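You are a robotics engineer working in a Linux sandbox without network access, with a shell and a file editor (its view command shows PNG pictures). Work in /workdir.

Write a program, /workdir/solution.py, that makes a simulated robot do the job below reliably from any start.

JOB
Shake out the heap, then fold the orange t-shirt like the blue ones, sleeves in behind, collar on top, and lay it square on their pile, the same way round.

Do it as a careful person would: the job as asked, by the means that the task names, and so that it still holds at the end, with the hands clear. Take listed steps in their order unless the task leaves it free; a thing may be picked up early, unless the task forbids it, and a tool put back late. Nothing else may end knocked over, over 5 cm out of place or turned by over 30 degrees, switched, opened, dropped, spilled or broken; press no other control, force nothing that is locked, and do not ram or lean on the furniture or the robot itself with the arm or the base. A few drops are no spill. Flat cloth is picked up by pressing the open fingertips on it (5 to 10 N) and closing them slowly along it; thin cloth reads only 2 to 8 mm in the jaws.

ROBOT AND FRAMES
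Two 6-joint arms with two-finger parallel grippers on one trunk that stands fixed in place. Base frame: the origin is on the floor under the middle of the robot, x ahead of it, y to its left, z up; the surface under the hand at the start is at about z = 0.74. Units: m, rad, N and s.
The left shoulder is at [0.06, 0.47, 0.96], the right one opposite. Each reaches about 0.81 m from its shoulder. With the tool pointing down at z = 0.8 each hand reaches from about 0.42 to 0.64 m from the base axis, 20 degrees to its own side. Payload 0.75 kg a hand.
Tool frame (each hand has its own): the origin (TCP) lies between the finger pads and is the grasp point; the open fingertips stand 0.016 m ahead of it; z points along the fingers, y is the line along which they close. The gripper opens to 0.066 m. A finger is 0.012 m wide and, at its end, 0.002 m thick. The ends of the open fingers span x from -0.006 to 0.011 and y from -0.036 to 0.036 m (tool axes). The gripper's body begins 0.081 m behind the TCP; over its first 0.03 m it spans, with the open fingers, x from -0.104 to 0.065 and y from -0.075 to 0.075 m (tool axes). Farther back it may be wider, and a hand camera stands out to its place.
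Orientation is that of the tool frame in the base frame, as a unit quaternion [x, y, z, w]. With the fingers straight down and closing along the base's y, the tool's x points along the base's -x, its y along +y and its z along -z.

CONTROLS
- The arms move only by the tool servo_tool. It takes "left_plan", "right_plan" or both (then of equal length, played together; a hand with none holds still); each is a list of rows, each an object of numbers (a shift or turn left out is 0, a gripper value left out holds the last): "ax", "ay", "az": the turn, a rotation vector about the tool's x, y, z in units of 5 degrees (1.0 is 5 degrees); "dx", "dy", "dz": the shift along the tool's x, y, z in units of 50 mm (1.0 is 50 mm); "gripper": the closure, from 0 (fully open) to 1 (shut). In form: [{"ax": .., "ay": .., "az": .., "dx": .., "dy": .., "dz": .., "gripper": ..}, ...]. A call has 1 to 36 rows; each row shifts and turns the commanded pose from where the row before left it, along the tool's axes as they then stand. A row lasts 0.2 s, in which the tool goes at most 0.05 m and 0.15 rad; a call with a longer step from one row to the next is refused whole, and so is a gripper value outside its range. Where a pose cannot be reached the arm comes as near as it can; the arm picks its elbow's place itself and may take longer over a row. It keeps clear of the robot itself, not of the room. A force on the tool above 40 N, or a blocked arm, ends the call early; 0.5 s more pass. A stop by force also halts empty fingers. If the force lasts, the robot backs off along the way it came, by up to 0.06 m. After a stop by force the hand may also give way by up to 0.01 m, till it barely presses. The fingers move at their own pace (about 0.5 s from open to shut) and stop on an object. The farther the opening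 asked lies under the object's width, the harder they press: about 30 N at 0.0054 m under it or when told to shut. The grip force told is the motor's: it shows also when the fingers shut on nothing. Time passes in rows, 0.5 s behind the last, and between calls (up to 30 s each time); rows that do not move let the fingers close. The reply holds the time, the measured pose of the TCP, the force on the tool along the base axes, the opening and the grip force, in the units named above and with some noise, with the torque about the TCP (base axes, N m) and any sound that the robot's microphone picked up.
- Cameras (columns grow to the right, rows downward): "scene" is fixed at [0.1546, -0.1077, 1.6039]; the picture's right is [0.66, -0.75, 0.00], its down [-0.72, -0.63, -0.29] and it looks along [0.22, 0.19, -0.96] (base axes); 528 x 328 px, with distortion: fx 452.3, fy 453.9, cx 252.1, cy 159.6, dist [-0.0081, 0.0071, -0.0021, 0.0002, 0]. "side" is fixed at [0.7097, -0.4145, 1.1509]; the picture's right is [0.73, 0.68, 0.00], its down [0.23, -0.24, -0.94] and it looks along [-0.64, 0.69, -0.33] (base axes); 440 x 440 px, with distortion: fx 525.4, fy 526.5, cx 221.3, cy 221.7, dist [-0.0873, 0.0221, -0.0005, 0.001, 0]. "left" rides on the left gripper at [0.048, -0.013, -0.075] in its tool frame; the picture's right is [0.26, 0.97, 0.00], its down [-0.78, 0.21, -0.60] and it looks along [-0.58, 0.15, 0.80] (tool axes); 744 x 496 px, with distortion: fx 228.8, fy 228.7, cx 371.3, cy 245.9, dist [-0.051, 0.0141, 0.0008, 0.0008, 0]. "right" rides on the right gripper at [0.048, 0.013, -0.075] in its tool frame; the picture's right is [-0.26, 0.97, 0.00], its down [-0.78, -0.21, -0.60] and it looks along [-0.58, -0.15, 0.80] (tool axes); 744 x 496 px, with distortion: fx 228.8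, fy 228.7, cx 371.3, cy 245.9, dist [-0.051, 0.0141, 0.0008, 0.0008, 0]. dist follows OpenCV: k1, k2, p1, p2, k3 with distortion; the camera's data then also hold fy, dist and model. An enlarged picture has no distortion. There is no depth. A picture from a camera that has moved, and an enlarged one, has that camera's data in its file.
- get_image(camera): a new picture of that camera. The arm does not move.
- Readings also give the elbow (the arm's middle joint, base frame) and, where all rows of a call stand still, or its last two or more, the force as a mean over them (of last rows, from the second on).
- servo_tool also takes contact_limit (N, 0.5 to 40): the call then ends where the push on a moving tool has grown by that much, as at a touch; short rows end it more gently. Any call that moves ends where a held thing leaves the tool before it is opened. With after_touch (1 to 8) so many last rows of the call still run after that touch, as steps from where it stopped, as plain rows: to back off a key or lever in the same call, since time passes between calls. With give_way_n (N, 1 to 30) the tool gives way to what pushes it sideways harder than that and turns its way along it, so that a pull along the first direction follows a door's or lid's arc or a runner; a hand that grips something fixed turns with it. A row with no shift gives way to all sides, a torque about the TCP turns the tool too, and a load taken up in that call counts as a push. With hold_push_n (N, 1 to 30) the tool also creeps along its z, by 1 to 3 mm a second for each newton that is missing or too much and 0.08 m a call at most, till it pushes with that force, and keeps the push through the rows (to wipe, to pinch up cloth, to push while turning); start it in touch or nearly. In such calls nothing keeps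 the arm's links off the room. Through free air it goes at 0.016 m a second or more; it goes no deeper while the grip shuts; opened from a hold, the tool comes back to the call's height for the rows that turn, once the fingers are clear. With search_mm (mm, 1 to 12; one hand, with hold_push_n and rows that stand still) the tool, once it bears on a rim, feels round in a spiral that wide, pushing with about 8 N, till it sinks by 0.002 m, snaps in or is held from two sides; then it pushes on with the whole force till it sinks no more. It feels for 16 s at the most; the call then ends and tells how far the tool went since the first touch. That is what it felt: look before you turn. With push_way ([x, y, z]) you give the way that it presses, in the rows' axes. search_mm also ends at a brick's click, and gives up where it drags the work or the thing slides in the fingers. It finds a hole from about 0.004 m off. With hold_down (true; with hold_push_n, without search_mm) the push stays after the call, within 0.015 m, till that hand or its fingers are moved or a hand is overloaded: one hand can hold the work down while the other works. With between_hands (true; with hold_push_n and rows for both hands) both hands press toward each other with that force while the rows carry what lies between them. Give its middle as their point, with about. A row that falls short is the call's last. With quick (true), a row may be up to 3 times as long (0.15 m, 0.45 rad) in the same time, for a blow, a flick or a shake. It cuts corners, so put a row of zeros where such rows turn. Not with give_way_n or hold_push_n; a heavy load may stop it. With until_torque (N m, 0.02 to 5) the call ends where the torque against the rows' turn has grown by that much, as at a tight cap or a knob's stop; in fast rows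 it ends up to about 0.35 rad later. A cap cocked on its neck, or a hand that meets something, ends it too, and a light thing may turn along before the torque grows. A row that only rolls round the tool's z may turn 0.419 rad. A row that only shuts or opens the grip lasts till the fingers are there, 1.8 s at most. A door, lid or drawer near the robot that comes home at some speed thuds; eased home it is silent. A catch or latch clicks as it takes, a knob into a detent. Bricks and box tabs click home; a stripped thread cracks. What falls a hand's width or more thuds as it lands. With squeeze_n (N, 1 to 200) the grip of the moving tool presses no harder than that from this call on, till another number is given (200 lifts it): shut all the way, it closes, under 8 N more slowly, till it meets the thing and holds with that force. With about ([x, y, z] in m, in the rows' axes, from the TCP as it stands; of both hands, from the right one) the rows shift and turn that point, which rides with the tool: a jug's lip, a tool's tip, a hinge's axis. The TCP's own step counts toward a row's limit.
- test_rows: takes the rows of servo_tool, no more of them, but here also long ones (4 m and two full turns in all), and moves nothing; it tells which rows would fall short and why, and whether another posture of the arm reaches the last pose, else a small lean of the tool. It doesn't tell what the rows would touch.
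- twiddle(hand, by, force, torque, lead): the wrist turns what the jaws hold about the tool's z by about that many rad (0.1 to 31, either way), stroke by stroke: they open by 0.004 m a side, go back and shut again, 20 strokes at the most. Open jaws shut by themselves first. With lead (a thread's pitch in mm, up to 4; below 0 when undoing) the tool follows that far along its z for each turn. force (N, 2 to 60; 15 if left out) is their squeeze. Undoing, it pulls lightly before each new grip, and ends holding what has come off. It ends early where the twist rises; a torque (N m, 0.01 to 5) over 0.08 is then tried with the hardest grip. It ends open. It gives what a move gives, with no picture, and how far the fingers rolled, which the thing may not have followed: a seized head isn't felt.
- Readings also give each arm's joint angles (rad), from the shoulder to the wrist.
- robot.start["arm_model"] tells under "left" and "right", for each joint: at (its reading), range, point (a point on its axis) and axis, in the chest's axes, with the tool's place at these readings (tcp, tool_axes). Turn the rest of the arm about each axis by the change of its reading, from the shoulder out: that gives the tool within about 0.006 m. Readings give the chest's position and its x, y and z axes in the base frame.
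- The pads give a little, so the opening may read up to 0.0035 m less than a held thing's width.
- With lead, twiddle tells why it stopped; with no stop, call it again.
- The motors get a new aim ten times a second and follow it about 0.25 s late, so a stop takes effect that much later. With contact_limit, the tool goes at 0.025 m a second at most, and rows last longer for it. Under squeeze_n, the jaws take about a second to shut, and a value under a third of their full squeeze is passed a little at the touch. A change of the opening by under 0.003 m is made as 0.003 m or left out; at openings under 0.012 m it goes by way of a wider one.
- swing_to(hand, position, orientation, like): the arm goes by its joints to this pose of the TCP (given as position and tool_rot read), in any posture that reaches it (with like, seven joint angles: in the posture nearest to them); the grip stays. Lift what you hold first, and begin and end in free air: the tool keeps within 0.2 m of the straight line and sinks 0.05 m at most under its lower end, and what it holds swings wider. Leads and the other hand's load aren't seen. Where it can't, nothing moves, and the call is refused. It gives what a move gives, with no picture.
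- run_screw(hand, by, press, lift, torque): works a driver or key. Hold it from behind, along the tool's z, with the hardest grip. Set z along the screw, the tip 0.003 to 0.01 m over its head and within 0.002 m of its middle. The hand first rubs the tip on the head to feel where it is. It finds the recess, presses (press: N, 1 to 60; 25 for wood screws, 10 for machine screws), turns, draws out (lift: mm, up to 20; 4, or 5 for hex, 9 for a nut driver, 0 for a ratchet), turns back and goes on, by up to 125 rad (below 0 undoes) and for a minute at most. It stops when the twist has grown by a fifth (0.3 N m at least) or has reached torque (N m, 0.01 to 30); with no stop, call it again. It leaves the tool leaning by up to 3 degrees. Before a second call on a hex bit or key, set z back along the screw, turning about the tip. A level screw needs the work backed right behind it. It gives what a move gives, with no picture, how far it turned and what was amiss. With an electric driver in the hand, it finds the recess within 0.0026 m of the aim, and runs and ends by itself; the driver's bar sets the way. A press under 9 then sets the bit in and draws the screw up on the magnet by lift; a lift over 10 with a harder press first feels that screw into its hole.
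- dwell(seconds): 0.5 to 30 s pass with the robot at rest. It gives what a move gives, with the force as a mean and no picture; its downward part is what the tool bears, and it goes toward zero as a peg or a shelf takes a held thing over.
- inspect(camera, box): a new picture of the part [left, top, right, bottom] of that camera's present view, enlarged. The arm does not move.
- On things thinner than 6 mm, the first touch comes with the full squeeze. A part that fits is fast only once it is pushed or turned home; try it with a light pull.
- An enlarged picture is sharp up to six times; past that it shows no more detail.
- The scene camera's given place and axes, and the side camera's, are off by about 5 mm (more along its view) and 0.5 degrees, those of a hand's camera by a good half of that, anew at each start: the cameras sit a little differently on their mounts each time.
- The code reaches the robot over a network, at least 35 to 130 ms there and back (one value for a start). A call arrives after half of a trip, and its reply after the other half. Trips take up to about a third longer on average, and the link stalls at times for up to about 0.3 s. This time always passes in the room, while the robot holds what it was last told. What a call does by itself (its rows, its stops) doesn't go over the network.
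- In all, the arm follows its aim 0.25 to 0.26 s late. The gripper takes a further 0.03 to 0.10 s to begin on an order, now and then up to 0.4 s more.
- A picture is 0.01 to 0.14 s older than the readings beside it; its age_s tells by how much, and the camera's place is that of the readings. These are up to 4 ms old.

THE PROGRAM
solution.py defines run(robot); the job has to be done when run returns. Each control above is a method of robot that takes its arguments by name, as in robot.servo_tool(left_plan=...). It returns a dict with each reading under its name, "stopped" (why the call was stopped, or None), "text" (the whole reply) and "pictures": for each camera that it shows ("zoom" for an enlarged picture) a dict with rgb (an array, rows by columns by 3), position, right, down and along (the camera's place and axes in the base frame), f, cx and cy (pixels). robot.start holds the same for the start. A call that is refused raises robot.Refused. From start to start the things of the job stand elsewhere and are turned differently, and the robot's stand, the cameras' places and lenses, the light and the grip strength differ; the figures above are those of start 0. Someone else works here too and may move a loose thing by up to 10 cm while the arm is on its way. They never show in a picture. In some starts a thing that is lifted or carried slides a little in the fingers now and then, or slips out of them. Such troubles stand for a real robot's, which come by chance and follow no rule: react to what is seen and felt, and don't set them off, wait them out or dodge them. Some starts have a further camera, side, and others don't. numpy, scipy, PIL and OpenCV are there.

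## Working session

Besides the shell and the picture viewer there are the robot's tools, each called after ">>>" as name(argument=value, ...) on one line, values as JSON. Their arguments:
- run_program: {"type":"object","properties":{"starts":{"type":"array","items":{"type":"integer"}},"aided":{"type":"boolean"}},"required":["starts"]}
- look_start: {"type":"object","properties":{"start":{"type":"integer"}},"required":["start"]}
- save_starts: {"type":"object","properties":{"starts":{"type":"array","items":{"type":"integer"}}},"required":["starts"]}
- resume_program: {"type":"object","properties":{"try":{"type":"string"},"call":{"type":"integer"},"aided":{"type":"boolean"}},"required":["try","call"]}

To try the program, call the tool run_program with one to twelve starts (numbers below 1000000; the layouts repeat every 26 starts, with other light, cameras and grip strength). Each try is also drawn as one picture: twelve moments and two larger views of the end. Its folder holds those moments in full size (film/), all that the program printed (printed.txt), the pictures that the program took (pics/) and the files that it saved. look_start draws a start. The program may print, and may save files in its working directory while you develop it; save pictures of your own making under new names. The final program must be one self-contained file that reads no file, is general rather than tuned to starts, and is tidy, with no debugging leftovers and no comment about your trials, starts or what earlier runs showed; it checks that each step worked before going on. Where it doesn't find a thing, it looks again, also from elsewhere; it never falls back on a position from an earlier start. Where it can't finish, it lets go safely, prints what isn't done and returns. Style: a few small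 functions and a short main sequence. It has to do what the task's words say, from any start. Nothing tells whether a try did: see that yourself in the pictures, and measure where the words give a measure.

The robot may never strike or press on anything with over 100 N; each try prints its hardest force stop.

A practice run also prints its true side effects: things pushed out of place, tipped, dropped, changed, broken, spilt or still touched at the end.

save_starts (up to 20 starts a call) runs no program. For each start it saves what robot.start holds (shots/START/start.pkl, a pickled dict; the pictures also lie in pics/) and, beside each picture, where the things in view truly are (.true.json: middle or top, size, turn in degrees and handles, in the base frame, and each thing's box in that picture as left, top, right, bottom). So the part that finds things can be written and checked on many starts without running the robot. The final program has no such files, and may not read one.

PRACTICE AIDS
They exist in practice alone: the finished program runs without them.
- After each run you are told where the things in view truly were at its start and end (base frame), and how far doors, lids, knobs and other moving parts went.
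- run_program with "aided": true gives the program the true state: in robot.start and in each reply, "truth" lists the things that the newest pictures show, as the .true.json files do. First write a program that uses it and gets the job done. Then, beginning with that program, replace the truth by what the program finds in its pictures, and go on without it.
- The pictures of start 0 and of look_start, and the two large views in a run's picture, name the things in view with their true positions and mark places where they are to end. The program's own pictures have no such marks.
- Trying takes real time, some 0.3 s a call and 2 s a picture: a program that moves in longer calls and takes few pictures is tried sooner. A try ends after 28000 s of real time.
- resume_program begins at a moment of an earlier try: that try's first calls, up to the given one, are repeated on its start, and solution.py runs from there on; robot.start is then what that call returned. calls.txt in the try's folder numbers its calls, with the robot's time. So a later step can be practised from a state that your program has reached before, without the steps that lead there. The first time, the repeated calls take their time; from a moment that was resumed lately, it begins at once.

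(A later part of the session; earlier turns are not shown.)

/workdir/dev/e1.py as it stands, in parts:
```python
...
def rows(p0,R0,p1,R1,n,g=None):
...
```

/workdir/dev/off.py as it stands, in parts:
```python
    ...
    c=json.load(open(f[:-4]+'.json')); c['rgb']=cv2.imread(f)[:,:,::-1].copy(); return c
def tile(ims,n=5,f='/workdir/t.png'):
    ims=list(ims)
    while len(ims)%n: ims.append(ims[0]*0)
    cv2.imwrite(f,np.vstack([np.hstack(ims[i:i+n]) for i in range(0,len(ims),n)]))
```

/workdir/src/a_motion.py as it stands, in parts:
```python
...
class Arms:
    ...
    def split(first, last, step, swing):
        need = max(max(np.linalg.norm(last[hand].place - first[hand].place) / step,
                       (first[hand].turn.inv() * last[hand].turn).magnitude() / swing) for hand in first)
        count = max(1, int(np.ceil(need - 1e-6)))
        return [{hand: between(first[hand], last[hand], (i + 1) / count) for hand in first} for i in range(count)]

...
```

```bash
cd /workdir; cat > charts <<'E'
#!/usr/bin/env python3
# charts RUN [maxcols] [H] : one row of charts per start
import sys,glob,cv2,numpy as np,os
run=sys.argv[1]; n=int(sys.argv[2]) if len(sys.argv)>2 else 8; H=int(sys.argv[3]) if len(sys.argv)>3 else 190; rows=[]
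for d in sorted(glob.glob(f'/workdir/runs/{run}_*'),key=lambda d:int(d.split('start')[-1])):
    ims=[]
    for f in sorted(glob.glob(d+'/chart_*.png'))[-n:]:
        im=cv2.imread(f); im=cv2.resize(im,(int(im.shape[1]*H/im.shape[0]),H),interpolation=cv2.INTER_AREA); cv2.putText(im,d.split('start')[-1]+' '+f[-7:-4],(2,12),0,.45,(0,255,255)); ims.append(im)
    if ims: rows.append(np.hstack(ims))
W=max(r.shape[1] for r in rows)
cv2.imwrite('/workdir/t.png',np.vstack([np.pad(r,((0,0),(0,W-r.shape[1]),(0,0))) for r in rows]))
E
cat > brief <<'E'
#!/bin/bash
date; for d in $(ls -d /workdir/runs/$1_*); do echo "== $d"; grep -v '^[0-9]* \[[^!]*$' $d/log.txt | sed -E 's/ F=\[[^]]*\]//g' | cut -c1-${2:-150}; done
E
chmod +x charts brief; ./charts 022; ./brief 022 | grep -v survey
```

```text
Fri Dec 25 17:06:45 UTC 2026
== /workdir/runs/022_start1
HOLD_U 0.12
  edge shift right -5 spot [ 0.402 -0.025] lean 0 off 0
  edge shift left 9 spot [ 0.412 -0.085] lean 30 off 20
match 0.94
TROUBLE the right hand cannot get at [0.54 0.12]
== /workdir/runs/022_start12
HOLD_U 0.12
  edge shift right 8 spot [ 0.363 -0.277] lean 0 off 0
  edge shift left -4 spot [ 0.415 -0.062] lean 24 off 10
match 0.58
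  edge shift right 6 spot [ 0.265 -0.135] lean 0 off 0
  edge shift left -10 spot [ 0.45 -0.11] lean 51 off 30
TROUBLE the left hand cannot reach [ 0.44 -0.13  0.75]
match 0.36
  edge shift right 5 spot [ 0.498 -0.39 ] lean 0 off 0
  edge shift left -20 spot [ 0.395 -0.12 ] lean 36 off 30
match 0.44
TROUBLE the right hand cannot get at [0.46 0.12]
== /workdir/runs/022_start3
HOLD_U 0.17
  edge shift right 15 spot [0.363 0.007] lean 0 off 0
  edge shift left -12 spot [0.458 0.002] lean 12 off 0
match 0.44
  edge shift right 14 spot [ 0.3   -0.065] lean 0 off 0
  edge shift left -14 spot [0.37  0.007] lean 0 off 0
match 0.0
  edge shift right 10 spot [ 0.255 -0.155] lean 0 off 0
  edge shift left -11 spot [0.373 0.007] lean 0 off 0
match 0.44
TROUBLE the right hand cannot get at [0.58 0.18]
== /workdir/runs/022_start5
HOLD_U 0.145
  edge shift right -5 spot [ 0.34 -0.06] lean 0 off 0
TROUBLE the right hand holds no cloth
match 0.24
  edge shift right -6 spot [ 0.338 -0.042] lean 0 off 0
TROUBLE the left hand cannot get at [ 0.32 -0.62]
match 0.34
  edge shift right -24 spot [ 0.552 -0.35 ] lean 0 off 0
  edge shift left 19 spot [ 0.385 -0.088] lean 33 off 10
match 0.8
  edge shift left 7 spot [0.231 0.21 ] lean 0 off 0
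== /workdir/runs/022_start7
HOLD_U 0.145
  edge shift right -12 spot [ 0.452 -0.18 ] lean 0 off 0
TROUBLE the right hand holds no cloth
match 0.08
  edge shift right -4 spot [ 0.465 -0.083] lean 0 off 0
  edge shift left 6 spot [0.385 0.01 ] lean 0 off 0
match 0.9
  edge shift left -3 spot [0.543 0.091] lean 24 off 0
== /workdir/runs/022_start9
HOLD_U 0.145
  edge shift right 11 spot [ 0.385 -0.005] lean 0 off 0
  edge shift left -11 spot [ 0.428 -0.09 ] lean 36 off 20
match 0.56
  edge shift right 12 spot [ 0.332 -0.165] lean 0 off 0
  edge shift left -11 spot [0.353 0.027] lean 0 off 0
match 0.44
  edge shift right 8 spot [ 0.252 -0.137] lean 0 off 0
  edge shift left -5 spot [ 0.405 -0.03 ] lean 9 off 0
match 0.32
TROUBLE the shirt is not where it should be
```

View /workdir/t.png

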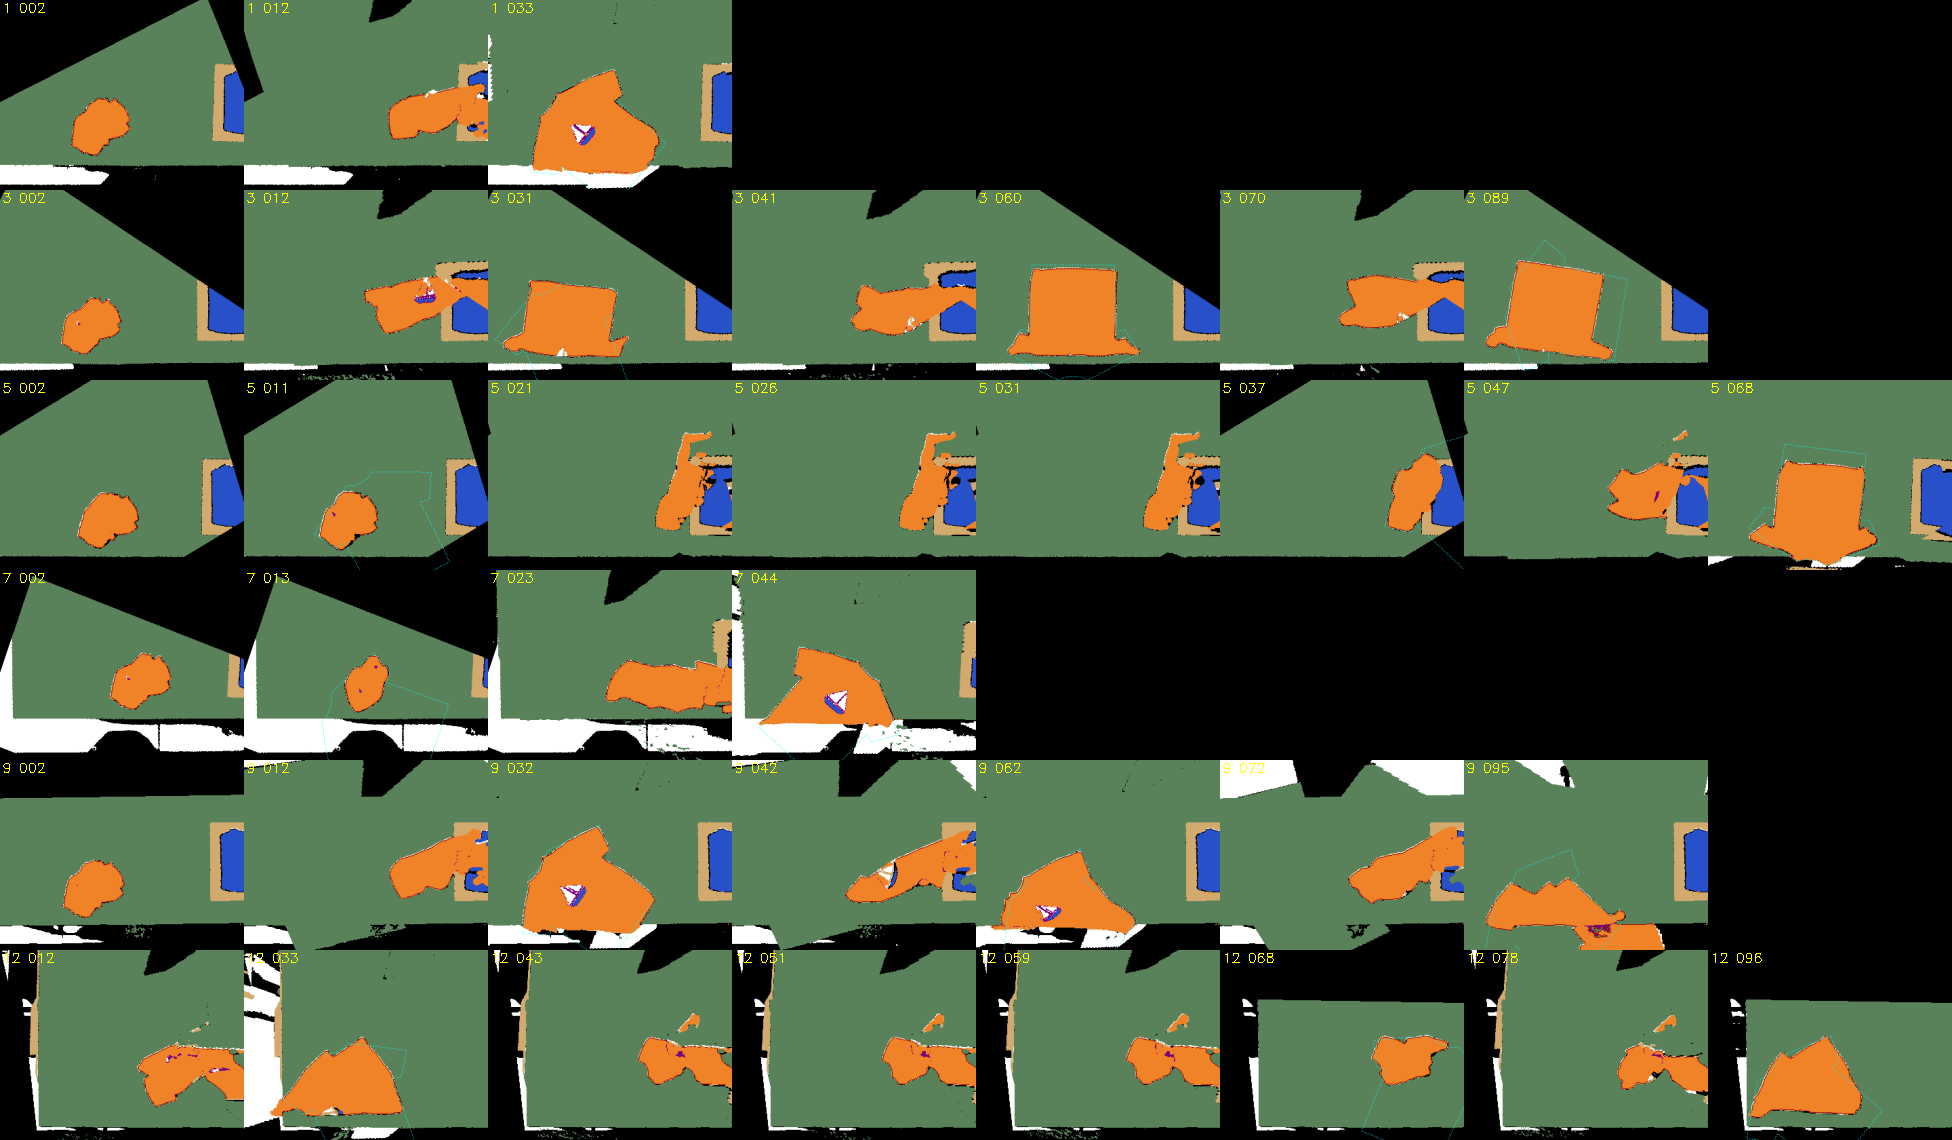

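```bash
cd /workdir; ls; ls src dev runs | head -120; wc -l src/*.py dev/*.py
```

```text
__pycache__
brief
charts
dev
m_scene.png
mk
pics
runs
shots
show
solution.py
src
start0
t.png
t1.png
dev:
draw.py
e1.py
e10.py
e11.py
e12.py
e13.py
e14.py
e15.py
e16.py
e2.py
e3.py
e4.py
e5.py
e6.py
e7.py
e8.py
e9.py
hooks.py
lib0.py
lib1.py
lib2.py
lib3.py
lib4.py
lib5.py
lib6.py
m1.py
off.py
rect.py
see.py
sheet.py
topv.py

runs:
003_start11
004_start11
005_start11
007_start11
007_start24
007_start4
008_start0
008_start11
008_start14
008_start19
008_start24
008_start4
009_start0
010_start0
011_start0
012_start0
013_start0
014_start0
015_start0
016_start0
017_start0
018_start0
019_start0
020_start18
020_start2
020_start9
021_start18
021_start2
021_start20
021_start23
022_start1
022_start12
022_start3
022_start5
022_start7
022_start9

src:
a_motion.py
b_sight.py
c_hands.py
d_open.py
  186 src/a_motion.py
  231 src/b_sight.py
  115 src/c_hands.py
   88 src/d_open.py
   10 dev/draw.py
   41 dev/e1.py
    8 dev/e10.py
   10 dev/e11.py
   20 dev/e12.py
   12 dev/e13.py
   20 dev/e14.py
   22 dev/e15.py
    7 dev/e16.py
   24 dev/e2.py
   49 dev/e3.py
    7 dev/e4.py
    7 dev/e5.py
   14 dev/e6.py
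    9 dev/e7.py
   10 dev/e8.py
   14 dev/e9.py
   38 dev/hooks.py
   89 dev/lib0.py
   43 dev/lib1.py
   70 dev/lib2.py
   29 dev/lib3.py
   16 dev/lib4.py
   43 dev/lib5.py
   14 dev/lib6.py
   18 dev/m1.py
    8 dev/off.py
   18 dev/rect.py
   19 dev/see.py
    9 dev/sheet.py
   29 dev/topv.py
 1347 total
```

```bash
cd /workdir; cat src/a_motion.py src/b_sight.py
```

```text
"""Shake out a heaped t-shirt, fold it like the ones on the pile and lay it on them."""
import copy
from collections import namedtuple

import cv2
import numpy as np
from scipy.ndimage import map_coordinates
from scipy.optimize import least_squares
from scipy.spatial.transform import Rotation

HANDS = ("left", "right")
SIDE = {"left": 1, "right": -1}
OTHER = {"left": "right", "right": "left"}
X, Y, Z = np.eye(3)
TABLE = 0.74                 # height of the table top
BEAM = 0.175                 # front of the beam that carries the arms
UPPER_ARM, FOREARM, HAND = 0.306, 0.300, 0.200
TIPS = 0.016                 # fingertips ahead of the tool point
HALF_JAW = 0.034             # half of the full opening
EMPTY = 0.0007               # shut jaws that read less hold nothing


class Trouble(Exception):
    """A step did not work."""


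# ---------------------------------------------------------------- geometry

def unit(v):
    return np.asarray(v, float) / np.linalg.norm(v)


def at(xy, height=0.0):
    """The point at this height over the table."""
    return np.array([xy[0], xy[1], TABLE + height])


def flat(v):
    return np.array([v[0], v[1], 0.0])


def heading(v):
    return np.arctan2(v[1], v[0])


def toward(angle):
    return np.array([np.cos(angle), np.sin(angle)])


def leftward(v):
    return np.array([-v[1], v[0]])


def leaning(way, angle):
    """The turn that swings downward fingers by this angle toward a level direction."""
    return Rotation.from_rotvec(angle * np.cross(unit(flat(way)), Z))


def down(yaw):
    """Fingers straight down, closing along the heading yaw + 90 degrees."""
    return Rotation.from_euler("z", yaw) * Rotation.from_quat([0, 1, 0, 0])


def shoulder(hand):
    return np.array([0.06, 0.47 * SIDE[hand], 0.96])


def arm_angles(hand, place, turn):
    """Room left to the arm's limits (m), the forearm's frame and the three wrist angles."""
    wrist = place - HAND * turn.apply(Z) - shoulder(hand)
    span = np.linalg.norm(wrist)
    slope = np.arctan2(np.hypot(*wrist[:2]), wrist[2])
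    bend = [np.arccos(np.clip((a * a + span * span - b * b) / (2 * a * span), -1, 1))
            for a, b in ((UPPER_ARM, FOREARM), (FOREARM, UPPER_ARM))]
    forearm = Rotation.from_euler("ZY", [heading(wrist), slope + bend[1]])
    m = (forearm.inv() * turn).as_matrix()
    roll, pitch, twist = np.arctan2(m[1, 2], m[0, 2]), np.arccos(m[2, 2]), np.arctan2(m[2, 1], -m[2, 0])
    room = min(0.6 - span, 0.2 * (1.419 - slope + bend[0]), 0.2 * (2.199 - pitch), 0.2 * (3.0 - abs(twist)))
    return room, forearm, (roll, pitch, twist)


def room(hand, place, turn):
    return arm_angles(hand, place, turn)[0]


def within_reach(hand, place, turn):
    """This orientation, leaned away from the shoulder as far as the reach asks."""
    for angle in np.radians(np.arange(0, 100, 1.5)):
        leaned = leaning(place - shoulder(hand), angle) * turn
        if room(hand, place, leaned) > 0.008:
            return leaned
    raise Trouble(f"the {hand} hand cannot reach {np.round(place, 2)}")


def pinching(hand, xy, across, most_turn=80, least_lean=0):
    """Orientation with both fingertips level at xy, closing as nearly along `across` as the arm can.

    Returns it with its awkwardness (rad), or (None, inf).
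    """
    outward = heading(at(xy) - shoulder(hand))
    yaw = (heading(across) - outward) % np.pi - np.pi / 2 + outward
    choices = sorted((abs(lean) + 1.3 * abs(more), lean, more)
                     for lean in range(least_lean, 55, 3) for more in range(-most_turn, most_turn + 1, 10))
    for cost, lean, more in choices:
        way = yaw + np.radians(more)
        turn = leaning(toward(way), np.radians(lean)) * down(way)
        if all(room(hand, at(xy) - back * turn.apply(Z), turn) > 0.010 for back in (0.008, 0.07)):
            return turn, np.radians(cost)
    return None, np.inf


# ---------------------------------------------------------------- moving

Aim = namedtuple("Aim", "place turn grip", defaults=(None, None, None))


def between(first, last, share):
    """The pose at this share of the way between two poses."""
    swing = (first.turn.inv() * last.turn).as_rotvec()
    return Aim(first.place + share * (last.place - first.place),
               first.turn * Rotation.from_rotvec(share * swing), last.grip)


class Arms:
    """Both arms: keeps track of the commanded poses and turns ways into rows."""

    def __init__(self, robot):
        self.robot = robot
        self.readings = robot.start
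        self.aim = {hand: self.pose(hand) for hand in HANDS}

    def pose(self, hand):
        return Aim(np.array(self.readings[hand + "_position"]), Rotation.from_quat(self.readings[hand + "_tool_rot"]))

    def holds(self, hand):
        return EMPTY < self.readings[hand + "_opening"] < 0.02

    def gap(self):
        return np.linalg.norm(self.pose("left").place - self.pose("right").place)

    def move(self, *legs, step=0.045, quick=False):
        """Go through legs, each a dict of hand: Aim; what an Aim leaves out stays."""
        swing = 0.42 if quick else 0.14
        hands = [hand for hand in HANDS if any(hand in leg for leg in legs)]
        wanted = {hand: self.aim[hand] for hand in hands}
        poses = [wanted]
        for leg in legs:
            goal = {}
            for hand in hands:
                place, turn, grip = leg.get(hand, Aim())
                goal[hand] = Aim(wanted[hand].place if place is None else np.array(place, float),
                                 wanted[hand].turn if turn is None else turn, grip)
            for pose in self.split(wanted, goal, step, swing):
                pose = {hand: aim._replace(turn=within_reach(hand, aim.place, aim.turn)) for hand, aim in pose.items()}
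                poses += self.split(poses[-1], pose, step * 1.05, swing * 1.05)
            wanted = goal
        for first in range(0, len(poses) - 1, 36):
            self.play(poses[first:first + 37], quick)

    @staticmethod
    def split(first, last, step, swing):
        need = max(max(np.linalg.norm(last[hand].place - first[hand].place) / step,
                       (first[hand].turn.inv() * last[hand].turn).magnitude() / swing) for hand in first)
        count = max(1, int(np.ceil(need - 1e-6)))
        return [{hand: between(first[hand], last[hand], (i + 1) / count) for hand in first} for i in range(count)]

    def play(self, poses, quick):
        plans = {hand + "_plan": [] for hand in poses[0]}
        for before, after in zip(poses, poses[1:]):
            for hand, aim in after.items():
                back = before[hand].turn.inv()
                values = [*back.apply(aim.place - before[hand].place) / 0.05,
                          *(back * aim.turn).as_rotvec(degrees=True) / 5]
                row = dict(zip(("dx", "dy", "dz", "ax", "ay", "az"), map(float, values)))
                if aim.grip is not None:
                    row["gripper"] = float(aim.grip)
                plans[hand + "_plan"].append(row)
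        try:
            self.readings = self.robot.servo_tool(**plans, quick=quick)
        except self.robot.Refused as refusal:
            raise Trouble(f"a move was refused: {refusal}") from None
        why = self.readings["stopped"] or next((key for key in self.readings if "out of reach" in key), None)
        for hand, aim in poses[-1].items():
            self.aim[hand] = self.pose(hand) if why else aim._replace(grip=None)
        if why:
            raise Trouble(why)


# ---------------------------------------------------------------- seeing

UNKNOWN, GREEN, WOOD, ORANGE, BLUE, WHITE = range(6)
HUES = np.array([[0.03, 0.04], [-0.16, 0.14], [0.23, 0.34], [0.46, 0.50], [-0.25, -0.36]], "f4")  # ln R/G, ln G/B
CELL = 0.0025
CORNER = np.array([0.10, -0.90])
GRID = CORNER + CELL * np.stack(np.mgrid[:380, :640], -1)

# Half of the flat shirt's outline (across from its middle, along from its hem), from the hem to the neck.
HALF_OUTLINE = np.array([[0, 0], [0.152, 0], [0.158, 0.245], [0.192, 0.238], [0.245, 0.322],
                         [0.14, 0.380], [0.053, 0.425], [0.03, 0.413], [0, 0.410]])
PARTS = ("hem", "side", "underarm", "cuff", "sleeve", "shoulder", "neck", "neck")
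LENGTH = 0.425


def morph(mask, how, size):
    kernel = cv2.getStructuringElement(cv2.MORPH_ELLIPSE, (size, size))
    return cv2.morphologyEx(mask.astype("u1"), how, kernel) > 0


def biggest(mask):
    """The largest blob of a mask, with its holes filled."""
    blob = np.zeros(mask.shape, "u1")
    contours = cv2.findContours(mask.astype("u1"), cv2.RETR_EXTERNAL, cv2.CHAIN_APPROX_NONE)[0]
    if contours:
        cv2.drawContours(blob, [max(contours, key=cv2.contourArea)], 0, 1, -1)
    return blob > 0


def rim(inside, outside, reach=5):
    """The border cells of one mask that lie next to another."""
    return inside & ~morph(inside, cv2.MORPH_ERODE, 3) & morph(outside, cv2.MORPH_DILATE, reach)


def sample(field, xy):
    """A field over the table's grid, read at points."""
    cells = ((np.asarray(xy) - CORNER) / CELL).reshape(-1, 2).T
    return map_coordinates(field.astype("f4"), cells, order=1, mode="nearest").reshape(np.shape(xy)[:-1])


def colours(rgb):
    """A label for each pixel, from its hue after balancing on the table's green."""
    smooth = cv2.GaussianBlur(rgb.astype("f4"), (0, 0), 0.8) + 4
    hue, light = np.log(smooth[..., :2] / smooth[..., 1:]), smooth.max(-1)
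    green = (hue[..., 0] - 0.8 * hue[..., 1] < -0.15) & (hue[..., 1] > -0.05) & (light > 60)
    if green.mean() > 0.02:
        hue += HUES[GREEN] - np.median(hue[green], axis=0)
    labels = ((hue[..., None, :] - HUES) ** 2).sum(-1).argmin(-1).astype("u1")
    blend = morph(labels == ORANGE, cv2.MORPH_DILATE, 5) & ~morph(labels == WOOD, cv2.MORPH_OPEN, 5)
    labels[blend & (hue[..., 0] > 0.2)] = ORANGE
    labels[light < 45] = UNKNOWN
    if green.any():
        labels[(labels == UNKNOWN) & (light > 0.9 * np.median(light[green]))] = WHITE
    return labels


class View:
    """One picture, labelled, with the geometry of its camera."""

    def __init__(self, picture):
        self.labels = colours(picture["rgb"])
        self.place = np.array(picture["position"])
        self.axes = np.array([picture["right"], picture["down"], picture["along"]])
        self.lens = np.array([[picture["f"], 0, picture["cx"]],
                              [0, picture.get("fy", picture["f"]), picture["cy"]], [0, 0, 1]])
        self.distortion = np.array(picture.get("dist", [0] * 5), float)

    def rays(self, mask, most=400):
        """Directions of up to so many of a mask's pixels."""
        pixels = np.argwhere(mask)[:, ::-1].astype(float)
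        if not len(pixels):
            return np.zeros((0, 3))
        pixels = pixels[::1 + len(pixels) // most, None]
        seen = cv2.undistortPoints(pixels, self.lens, self.distortion)[:, 0]
        rays = np.c_[seen, np.ones(len(seen))] @ self.axes
        return rays[rays[:, 2] < -0.3 * np.linalg.norm(rays, axis=1)]

    def land(self, rays, height):
        """Where rays meet the level at this height over the table."""
        return (self.place + rays * ((TABLE + height - self.place[2]) / rays[:, 2:]))[:, :2]

    def read(self, xy, height):
        """The labels seen at points of the level at this height."""
        seen = (np.concatenate([xy, np.full(xy.shape[:-1] + (1,), TABLE + height)], -1) - self.place) @ self.axes.T
        slant = seen[..., :2] / np.maximum(seen[..., 2:], 1e-3)
        square = np.minimum((slant ** 2).sum(-1, keepdims=True), 9)
        k1, k2 = self.distortion[:2]
        pixels = (slant * (1 + k1 * square + k2 * square ** 2) * self.lens.diagonal()[:2] + self.lens[:2, 2])
        pixels = np.clip(pixels, -9, 9999).astype("f4")
        return cv2.remap(self.labels, pixels[..., 0], pixels[..., 1], cv2.INTER_NEAREST)

    def turned(self, turn):
        """The same picture from a camera turned by this rotation vector."""
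        view = copy.copy(self)
        view.axes = Rotation.from_rotvec(turn).apply(self.axes)
        return view


class Chart:
    """The table from above, pieced together from views; earlier views count first."""

    def __init__(self, views, height=0.004):
        self.labels = np.zeros(GRID.shape[:2], "u1")
        for view in views:
            fresh = view.read(GRID, height)
            vacant = morph(np.isin(self.labels, (UNKNOWN, WHITE)), cv2.MORPH_OPEN, 7) & (fresh != UNKNOWN)
            self.labels[vacant] = fresh[vacant]
        self.table = self.labels == GREEN
        self.cloth = biggest(morph(morph(self.labels == ORANGE, cv2.MORPH_OPEN, 3), cv2.MORPH_CLOSE, 3)) & ~self.table
        self.outline = GRID[rim(self.cloth, self.table, 7)]
        outside = cv2.distanceTransform((~self.cloth).astype("u1"), cv2.DIST_L2, 5)
        inside = cv2.distanceTransform(self.cloth.astype("u1"), cv2.DIST_L2, 5)
        self.distance = CELL * np.where(self.cloth, 0.5 - inside, outside - 0.5)

    def area(self):
        return self.cloth.sum() * CELL ** 2

    def blind_side(self):
        """0 if the cloth's outline is seen all round, else 1 or -1 as more of it is missed on the left or right."""
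        blind = GRID[rim(self.cloth, morph(np.isin(self.labels, (UNKNOWN, WHITE)) & ~self.cloth, cv2.MORPH_OPEN, 9))]
        return 0 if len(blind) < 5 else 1 if blind[:, 1].mean() > 0 else -1

    def near_edge(self):
        """Where the table begins in front of the robot."""
        ahead = morph(self.table | self.cloth, cv2.MORPH_OPEN, 9) & (np.abs(GRID[..., 1]) < 0.25)
        return np.median(GRID[ahead.argmax(0), 0, 0][ahead.any(0)])

    def shows_print(self):
        inner = self.distance < -0.01
        return (inner & np.isin(self.labels, (BLUE, WHITE))).sum() * CELL ** 2 > 6e-4

    def tip(self, way):
        """The point of the cloth's outline that lies farthest in this direction."""
        if len(self.outline) < 10:
            raise Trouble("the shirt is not in sight")
        score = self.outline @ unit(way)
        best = self.outline[score > score.max() - 0.004]
        return best[np.argmin(np.linalg.norm(best - best.mean(0), axis=1))]

    def edge(self, point, way, span=0.08):
        """Where the cloth ends on the line from a point in this direction."""
        line = point + np.arange(-span, span, 0.001)[:, None] * way
        covered = np.nonzero(sample(self.distance, line) < 0)[0]
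        if not len(covered):
            raise Trouble("the shirt is not where it should be")
        return line[covered[-1]]


def register(view, chart, guess):
    """The turn of a hand camera that lays the cloth's outline in its view onto a chart's."""
    rays = view.rays(rim(biggest(view.labels == ORANGE), view.labels == GREEN, 7))
    blind = morph(np.isin(chart.labels, (UNKNOWN, WHITE)) & ~chart.cloth, cv2.MORPH_OPEN, 7)
    blind = morph(blind, cv2.MORPH_DILATE, 9)
    turn = guess
    for scale in (0.015, 0.005, 0.003):
        shared = rays[sample(blind, view.land(Rotation.from_rotvec(turn).apply(rays), 0.004)) < 0.1] if len(rays) else rays
        if len(shared) < 40:
            break

        def misfit(trial):
            spots = view.land(Rotation.from_rotvec(trial).apply(shared), 0.004)
            return np.r_[(sample(chart.distance, spots) + 0.001) / scale, (trial - guess) / 0.03]
        turn = least_squares(misfit, turn, loss="cauchy", x_scale=0.01, jac=slopes(misfit)).x
    return turn


def slopes(function, step=1e-3):
    """A Jacobian by differences that are wide enough for gridded fields."""
    return lambda x: np.stack([(function(x + d) - function(x - d)) / (2 * step) for d in step * np.eye(len(x))], 1)


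def pattern():
    """Points along the flat shirt's outline, their outward normals and their parts' names."""
    points, normals, names = [], [], []
    for first, last, name in zip(HALF_OUTLINE, HALF_OUTLINE[1:], PARTS):
        count = int(np.linalg.norm(last - first) / 0.006)
        for mirror in ([1, 1], [-1, 1]):
            points += [(first + (last - first) * (i + 0.5) / count) * mirror for i in range(count)]
            normals += [-leftward(unit(last - first)) * mirror] * count
            names += [name] * count
    return np.array(points), np.array(normals), np.array(names)


class Shirt:
    """Where the flat shirt's pattern lies on the table."""
    POINTS, NORMALS, NAMES = pattern()

    def __init__(self, origin, angle):
        self.origin, self.angle = np.array(origin), angle
        self.along = toward(angle)
        self.across = -leftward(self.along)

    def way(self, local):
        return np.asarray(local) @ np.array([self.across, self.along])

    def point(self, local):
        return self.origin + self.way(local)

    def match(self, chart, parts, side=0, slack=0.008):
        """The share of these parts' outline along which the cloth really ends."""
        chosen = np.isin(self.NAMES, parts) & (self.POINTS[:, 0] * side >= 0)
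        points, out = self.point(self.POINTS[chosen]), slack * self.way(self.NORMALS[chosen])
        return np.mean((sample(chart.distance, points - out) < 0) & (sample(chart.distance, points + out) > 0))

    def refined(self, chart, parts):
        chosen = self.POINTS[np.isin(self.NAMES, parts)]

        def misfit(trial):
            return sample(chart.distance, Shirt(trial[:2], trial[2]).point(chosen)) / 0.003
        found = least_squares(misfit, [*self.origin, self.angle], loss="cauchy", x_scale=0.01, jac=slopes(misfit)).x
        return Shirt(found[:2], found[2])

    @classmethod
    def find(cls, chart, parts, angles=np.arange(0, 360, 4)):
        """The place where these parts of the pattern fit the cloth's outline best."""
        chosen = np.isin(cls.NAMES, parts)
        middle = cls.POINTS[chosen].mean(0)
        sign = cv2.resize(np.clip(-chart.distance / 0.01, -1, 1).astype("f4"), None, fx=0.5, fy=0.5)
        best = (-np.inf, None)
        for angle in np.radians(angles):
            trial, kernel = cls([0, 0], angle), np.zeros((141, 141), "f4")
            for depth in (-0.01, 0.01):
                cells = np.round(trial.way(cls.POINTS[chosen] + depth * cls.NORMALS[chosen] - middle) / (2 * CELL))
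                np.add.at(kernel, tuple(cells.astype(int).T + 70), -np.sign(depth))
            score = cv2.filter2D(sign, -1, kernel, borderType=cv2.BORDER_REPLICATE)
            row, column = np.unravel_index(score.argmax(), score.shape)
            if score.max() > best[0]:
                best = (score.max(), cls(GRID[2 * row, 2 * column] - trial.way(middle), angle))
        return best[1].refined(chart, parts)
```

```bash
cd /workdir; cat src/c_hands.py src/d_open.py dev/hooks.py dev/m1.py mk charts brief show
```

```text
# ---------------------------------------------------------------- working

Grasp = namedtuple("Grasp", "spot out turn")     # a point of the cloth's edge, the way out there, the hand's turn


def look_out(hand):
    """The pose from which a hand's camera overlooks the table without hiding it from the scene camera."""
    turn = leaning(-SIDE[hand] * Y, 0.38) * down(-SIDE[hand] * np.pi / 2)
    return Aim(np.array([0.44, 0.36 * SIDE[hand], 1.15]), turn, 0.0)


def grasp_at(hand, spot, out, most_turn=80, least_lean=0):
    turn, _ = pinching(hand, spot, out, most_turn, least_lean)
    if turn is None:
        raise Trouble(f"the {hand} hand cannot get at {np.round(spot, 2)}")
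    return Grasp(np.array(spot), unit(out), turn)


class Worker:
    """The robot's skills: looking at the table, taking cloth and letting it go."""

    def __init__(self, robot):
        self.robot = robot
        self.arms = Arms(robot)
        self.move = self.arms.move
        self.camera_turn = {hand: np.zeros(3) for hand in HANDS}

    def view(self, camera):
        return View(self.robot.get_image(camera=camera)["pictures"][camera])

    def retire(self, hands=HANDS):
        """Take these hands up and aside."""
        away = [hand for hand in hands if np.linalg.norm(self.arms.aim[hand].place - look_out(hand).place) > 0.005]
        if away:
            lift = {hand: Aim(at(self.arms.aim[hand].place, max(0.16, self.arms.aim[hand].place[2] - TABLE))) for hand in away}
            self.move(lift, {hand: look_out(hand) for hand in away}, step=0.09, quick=True)

    def survey(self, hands=HANDS):
        """A chart of the table; the hands' cameras add what the scene camera misses of the cloth."""
        self.retire(hands)
        views = [self.view("scene")]
        chart = Chart(views)
        for hand in sorted(hands, key=lambda hand: -SIDE[hand] * chart.blind_side()):
            if chart.blind_side() or chart.area() < 0.005:
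                view = self.view(hand)
                self.camera_turn[hand] = register(view, chart, self.camera_turn[hand])
                views.append(view.turned(self.camera_turn[hand]))
                chart = Chart(views)
        return chart

    def edge_shift(self, hand, grasp):
        """How much farther out than expected the hand's own camera sees the cloth's edge."""
        shifts = np.arange(-0.04, 0.04, 0.001)
        lines = grasp.spot + shifts[:, None] * grasp.out + np.linspace(-0.006, 0.006, 5)[:, None, None] * leftward(grasp.out)
        covered = (self.view(hand).read(lines, 0.004) == ORANGE).mean(0) > 0.5
        if covered.sum() < 8 or covered[-5:].any():
            raise Trouble("the cloth's edge is not where it was seen")
        return shifts[np.nonzero(covered)[0][-1]]

    def pinch(self, grasps, inset=0.009, grip=0.4):
        """Press the open fingertips on the cloth's edge and close them along it."""
        place, way = {}, {}
        for hand, grasp in grasps.items():
            way[hand] = grasp.turn.apply(Z)
            corner = 0.008 * abs(grasp.turn.apply(X)[2])
            place[hand] = at(grasp.spot - inset * grasp.out, corner) - TIPS * way[hand]
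        self.move({hand: Aim(place[hand] - 0.07 * way[hand] + 0.06 * Z, grasps[hand].turn, grip) for hand in grasps},
                  step=0.09, quick=True)
        self.move({hand: Aim(place[hand] - 0.045 * way[hand]) for hand in grasps}, step=0.03)
        for hand, grasp in grasps.items():
            lag = self.arms.aim[hand].place - self.arms.pose(hand).place
            place[hand] += flat(lag) + flat(self.edge_shift(hand, grasp) * grasp.out)
        self.move({hand: Aim(place[hand] - 0.04 * way[hand]) for hand in grasps},
                  {hand: Aim(place[hand] - 0.009 * Z) for hand in grasps}, step=0.02)
        self.shut({hand: [(place[hand] - (0.009 - 0.001 * i) * Z, closure)
                          for i, closure in enumerate(np.linspace(grip, 1, 6))][1:] for hand in grasps})

    def shut(self, courses):
        """Close the jaws, each hand through its list of (place, closure), and check that they hold cloth."""
        try:
            self.move(*[{hand: Aim(place, None, closure) for hand, (place, closure) in zip(courses, stage)}
                        for stage in zip(*courses.values())])
        except Trouble:
            self.move({hand: Aim(grip=1.0) for hand in courses})
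        self.check(courses)

    def check(self, hands):
        for hand in hands:
            if not self.arms.holds(hand):
                raise Trouble(f"the {hand} hand holds no cloth")

    def let_go(self, hands, grip=0.5):
        """Open the jaws and draw the fingers back."""
        self.move({hand: Aim(grip=grip) for hand in hands})
        self.move({hand: Aim(self.arms.aim[hand].place + 0.05 * Z - 0.04 * self.arms.aim[hand].turn.apply(Z))
                   for hand in hands}, step=0.03)

    def stretch(self, widest):
        """Draw the hands apart till the cloth between them is taut; gives their distance then."""
        places = {hand: self.arms.aim[hand].place for hand in HANDS}
        middle, line = sum(places.values()) / 2, places["left"] - places["right"]
        for width in np.arange(np.linalg.norm(line) + 0.026, widest, 0.026):
            self.move({hand: Aim(middle + SIDE[hand] * width / 2 * unit(line)) for hand in HANDS})
            if width - self.arms.gap() > 0.02:
                break
        self.check(HANDS)
        return self.arms.gap()

    def shake(self, hands, depth=0.11):
        top = {hand: Aim(self.arms.aim[hand].place) for hand in hands}
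        low = {hand: Aim(top[hand].place - depth * Z) for hand in hands}
        self.move(*[low, low, top, top] * 2, step=0.14, quick=True)
        self.check(hands)


# ---------------------------------------------------------------- opening the shirt

TOP_PARTS = ("neck", "shoulder", "sleeve", "cuff", "side")
HOLD_U = 0.14


def take_tip(worker, hand, spot, out):
    """Pinch a corner of the cloth, with the jaws turned as suits the arm."""
    worker.pinch({hand: grasp_at(hand, spot, out)}, inset=0.014)


def hang_out(worker, hand):
    """Lift the cloth clear, shake it and lower it sideways, so that its far corner trails on the table."""
    side = SIDE[hand]
    start = worker.arms.aim[hand].place
    top = np.array([0.40, 0.03 * side, 1.36])
    turn = leaning(top - shoulder(hand), 1.2) * down(heading(top - shoulder(hand)))
    worker.move({hand: Aim(start + 0.1 * Z)}, {hand: Aim(top, turn)})
    worker.shake([hand])
    worker.move({hand: Aim(at(top, 0.52))}, {hand: Aim(at([0.40, 0.28 * side], 0.31), leaning(X, 0.8) * down(0))}, step=0.035)
    worker.check([hand])


def take_trailing_tip(worker, hand):
    out = np.array([0.0, SIDE[hand]])
    for attempt in range(3):
        try:
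            return take_tip(worker, hand, worker.survey([hand]).tip(out), out)
        except Trouble:
            worker.let_go([hand])
            worker.check([OTHER[hand]])
            if attempt == 2:
                raise


def both(x, height, y, width, turn=None, skew=0.0):
    """A leg that takes the hands side by side to one height."""
    return {hand: Aim(at([x, y + SIDE[hand] * width / 2], height), None if turn is None else turn[hand]) for hand in HANDS}


def lay_across(worker, first, edge):
    """Stretch the cloth between the hands and lay it down toward the robot."""
    turn = {hand: down(-0.4 * SIDE[hand]) for hand in HANDS}
    second = OTHER[first]
    worker.move({second: Aim(worker.arms.aim[second].place + 0.1 * Z)})
    worker.move(both(0.50, 0.46, 0, min(0.40, worker.arms.gap()), turn))
    width = worker.stretch(0.58) - 0.01
    y, end = -0.09 * SIDE[first], max(0.27, edge - 0.01)
    worker.move(both(0.62, 0.38, y / 3, width, turn), both(0.55, 0.26, y, width, turn), both(end, 0.045, y, width, turn))
    worker.let_go(HANDS, 0.3)
    return width


def shake_out(worker, chart, hand, spot, out):
    take_tip(worker, hand, spot, out)
    hang_out(worker, hand)
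    take_trailing_tip(worker, OTHER[hand])
    lay_across(worker, hand, chart.near_edge())


def shoulder_grasps(chart, shirt):
    grasps = {}
    for hand in HANDS:
        side = SIDE[hand] * np.sign(shirt.across[1])
        out = shirt.way(unit([0.47 * side, 0.88]))
        spot = shirt.point([HOLD_U * side, np.interp(HOLD_U, HALF_OUTLINE[6:3:-1, 0], HALF_OUTLINE[6:3:-1, 1])])
        grasps[hand] = grasp_at(hand, chart.edge(spot, out, 0.03), out, 40)
    return grasps


def lay_flat(worker, chart, shirt):
    """Hang the shirt up by its shoulders and lay it down toward the robot."""
    grasps = shoulder_grasps(chart, shirt)
    worker.pinch(grasps)
    turn = {}
    for hand, grasp in grasps.items():
        jaws = heading(grasp.turn.apply(Y)) - shirt.angle
        turn[hand] = down(-SIDE[hand] * np.pi / 2)
    worker.move({hand: Aim(worker.arms.aim[hand].place + 0.08 * Z) for hand in HANDS}, both(0.46, 0.46, 0, 2 * HOLD_U - 0.04, turn))
    width = worker.stretch(0.5) - 0.008
    worker.shake(HANDS, 0.04)
    end = max(0.27, chart.near_edge() + 0.055)
    ahead = {hand: leaning(X, 0.5) * turn[hand] for hand in HANDS}
    worker.move(both(0.68, 0.44, 0, width, turn), both(end + 0.36, 0.33, 0, width, turn),
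                both(end + 0.15, 0.11, 0, width, ahead), both(end, 0.03, 0, width, ahead))
    worker.let_go(HANDS)


import time, sys
LOG=open('log.txt','w'); T0=time.time(); COUNT=[0]
def say(*a): print(*a,file=LOG,flush=True)
def _caller():
    f=sys._getframe(2); n=[]
    while f and len(n)<2:
        if f.f_code.co_name not in('move','play','wrapped','<lambda>'): n.append(f.f_code.co_name)
        f=f.f_back
    return '<'.join(n)
_play=Arms.play
def wrapped(s,poses,quick):
    err=''
    try: _play(s,poses,quick)
    except Trouble as e: err='!! '+str(e); raise
    finally:
        r=s.readings; CALLS[0]+=1
        say(f"{CALLS[0]} [{_caller()}] t={r['time']:.1f}",*[f"{h[0]}:{np.round(r[h+'_position'],3).tolist()} e={np.round((s.pose(h).place-poses[-1][h].place)*1000).astype(int).tolist()} o={r[h+'_opening']*1000:.1f} F={r[h+'_ft_force']}" for h in poses[0]],err)
Arms.play=wrapped; CALLS=[0]; TRUTH={}
def _view(s,camera):
    r=s.robot.get_image(camera=camera); CALLS[0]+=1
    for t in r.get('truth') or []: TRUTH[t['name']]=t
    return View(r['pictures'][camera])
Worker.view=_view
_survey=Worker.survey
def _sv(s,*a,**k):
    c=_survey(s,*a,**k); note(c); say('  survey: area %.3f print %s blind %d cam'%(c.area(),c.shows_print(),c.blind_side()),{h:np.round(np.degrees(v),1).tolist() for h,v in s.camera_turn.items()},'real %.0f'%(time.time()-T0)); return c
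Worker.survey=_sv
def note(c,shirt=None,marks=()):
    cv2.imwrite('chart_%03d.png'%CALLS[0],draw_chart(c,shirt,marks))
_es=Worker.edge_shift
def _e(s,h,g):
    v=_es(s,h,g); say('  edge shift',h,round(v*1000),'spot',np.round(g.spot,3),'lean',round(np.degrees(np.arccos(-g.turn.apply(Z)[2]))),'off',round(np.degrees(np.arccos(min(1,abs(g.turn.apply(Y)[:2]@g.out)))))); return v
Worker.edge_shift=_e
def begin(robot):
    if 'time' not in robot.start: robot.start.update(robot.servo_tool(left_plan=[{}]))
    return Worker(robot)
def run(robot):
    global HOLD_U
    w=begin(robot)
    HOLD_U=[0.12,0.145,0.17][int(abs(robot.start['left_position'][0])*1e4)%3]; say('HOLD_U',HOLD_U)
    try:
        chart=w.survey()
        for attempt in range(3):
            opts=[]
            for h in HANDS:
                out=np.array([0,SIDE[h]*1.]); spot=chart.tip(out); opts.append((pinching(h,spot,out)[1]+0.2*(h=='left'),h,spot,out))
            _,h,spot,out=min(opts,key=lambda o:o[0])
            try: shake_out(w,chart,h,spot,out)
            except Trouble as e: say('TROUBLE',e); w.let_go(HANDS,0.0)
            chart=w.survey(); s=Shirt.find(chart,TOP_PARTS); note(chart,s); m=s.match(chart,('neck','shoulder')); say('match',m)
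            if m>0.7: break
        lay_flat(w,chart,s)
        chart=w.survey(); s=Shirt.find(chart,PARTS); note(chart,s)
    except Trouble as e: say('TROUBLE',e)
#!/bin/bash
cd /workdir; cat src/[a-y]_*.py dev/draw.py dev/hooks.py "$@" > solution.py; python3 -m py_compile solution.py; date
#!/usr/bin/env python3
# charts RUN [maxcols] [H] : one row of charts per start
import sys,glob,cv2,numpy as np,os
run=sys.argv[1]; n=int(sys.argv[2]) if len(sys.argv)>2 else 8; H=int(sys.argv[3]) if len(sys.argv)>3 else 190; rows=[]
for d in sorted(glob.glob(f'/workdir/runs/{run}_*'),key=lambda d:int(d.split('start')[-1])):
    ims=[]
    for f in sorted(glob.glob(d+'/chart_*.png'))[-n:]:
        im=cv2.imread(f); im=cv2.resize(im,(int(im.shape[1]*H/im.shape[0]),H),interpolation=cv2.INTER_AREA); cv2.putText(im,d.split('start')[-1]+' '+f[-7:-4],(2,12),0,.45,(0,255,255)); ims.append(im)
    if ims: rows.append(np.hstack(ims))
W=max(r.shape[1] for r in rows)
cv2.imwrite('/workdir/t.png',np.vstack([np.pad(r,((0,0),(0,W-r.shape[1]),(0,0))) for r in rows]))
#!/bin/bash
date; for d in $(ls -d /workdir/runs/$1_*); do echo "== $d"; grep -v '^[0-9]* \[[^!]*$' $d/log.txt | sed -E 's/ F=\[[^]]*\]//g' | cut -c1-${2:-150}; done
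#!/bin/bash
# show N : log and last N pictures of the newest run
cd /workdir; date; D=$(ls -d runs/* | tail -1); echo $D $(tail -1 $D/calls.txt); grep -v "'name'" $D/log.txt | sed -E 's/ F=\[[^]]*\]//g; s/ real=[0-9]+//' | cut -c1-200
python3 dev/sheet.py ${2:-3} ${3:-400} $(ls $D/pics/*.png | tail -$1)
```

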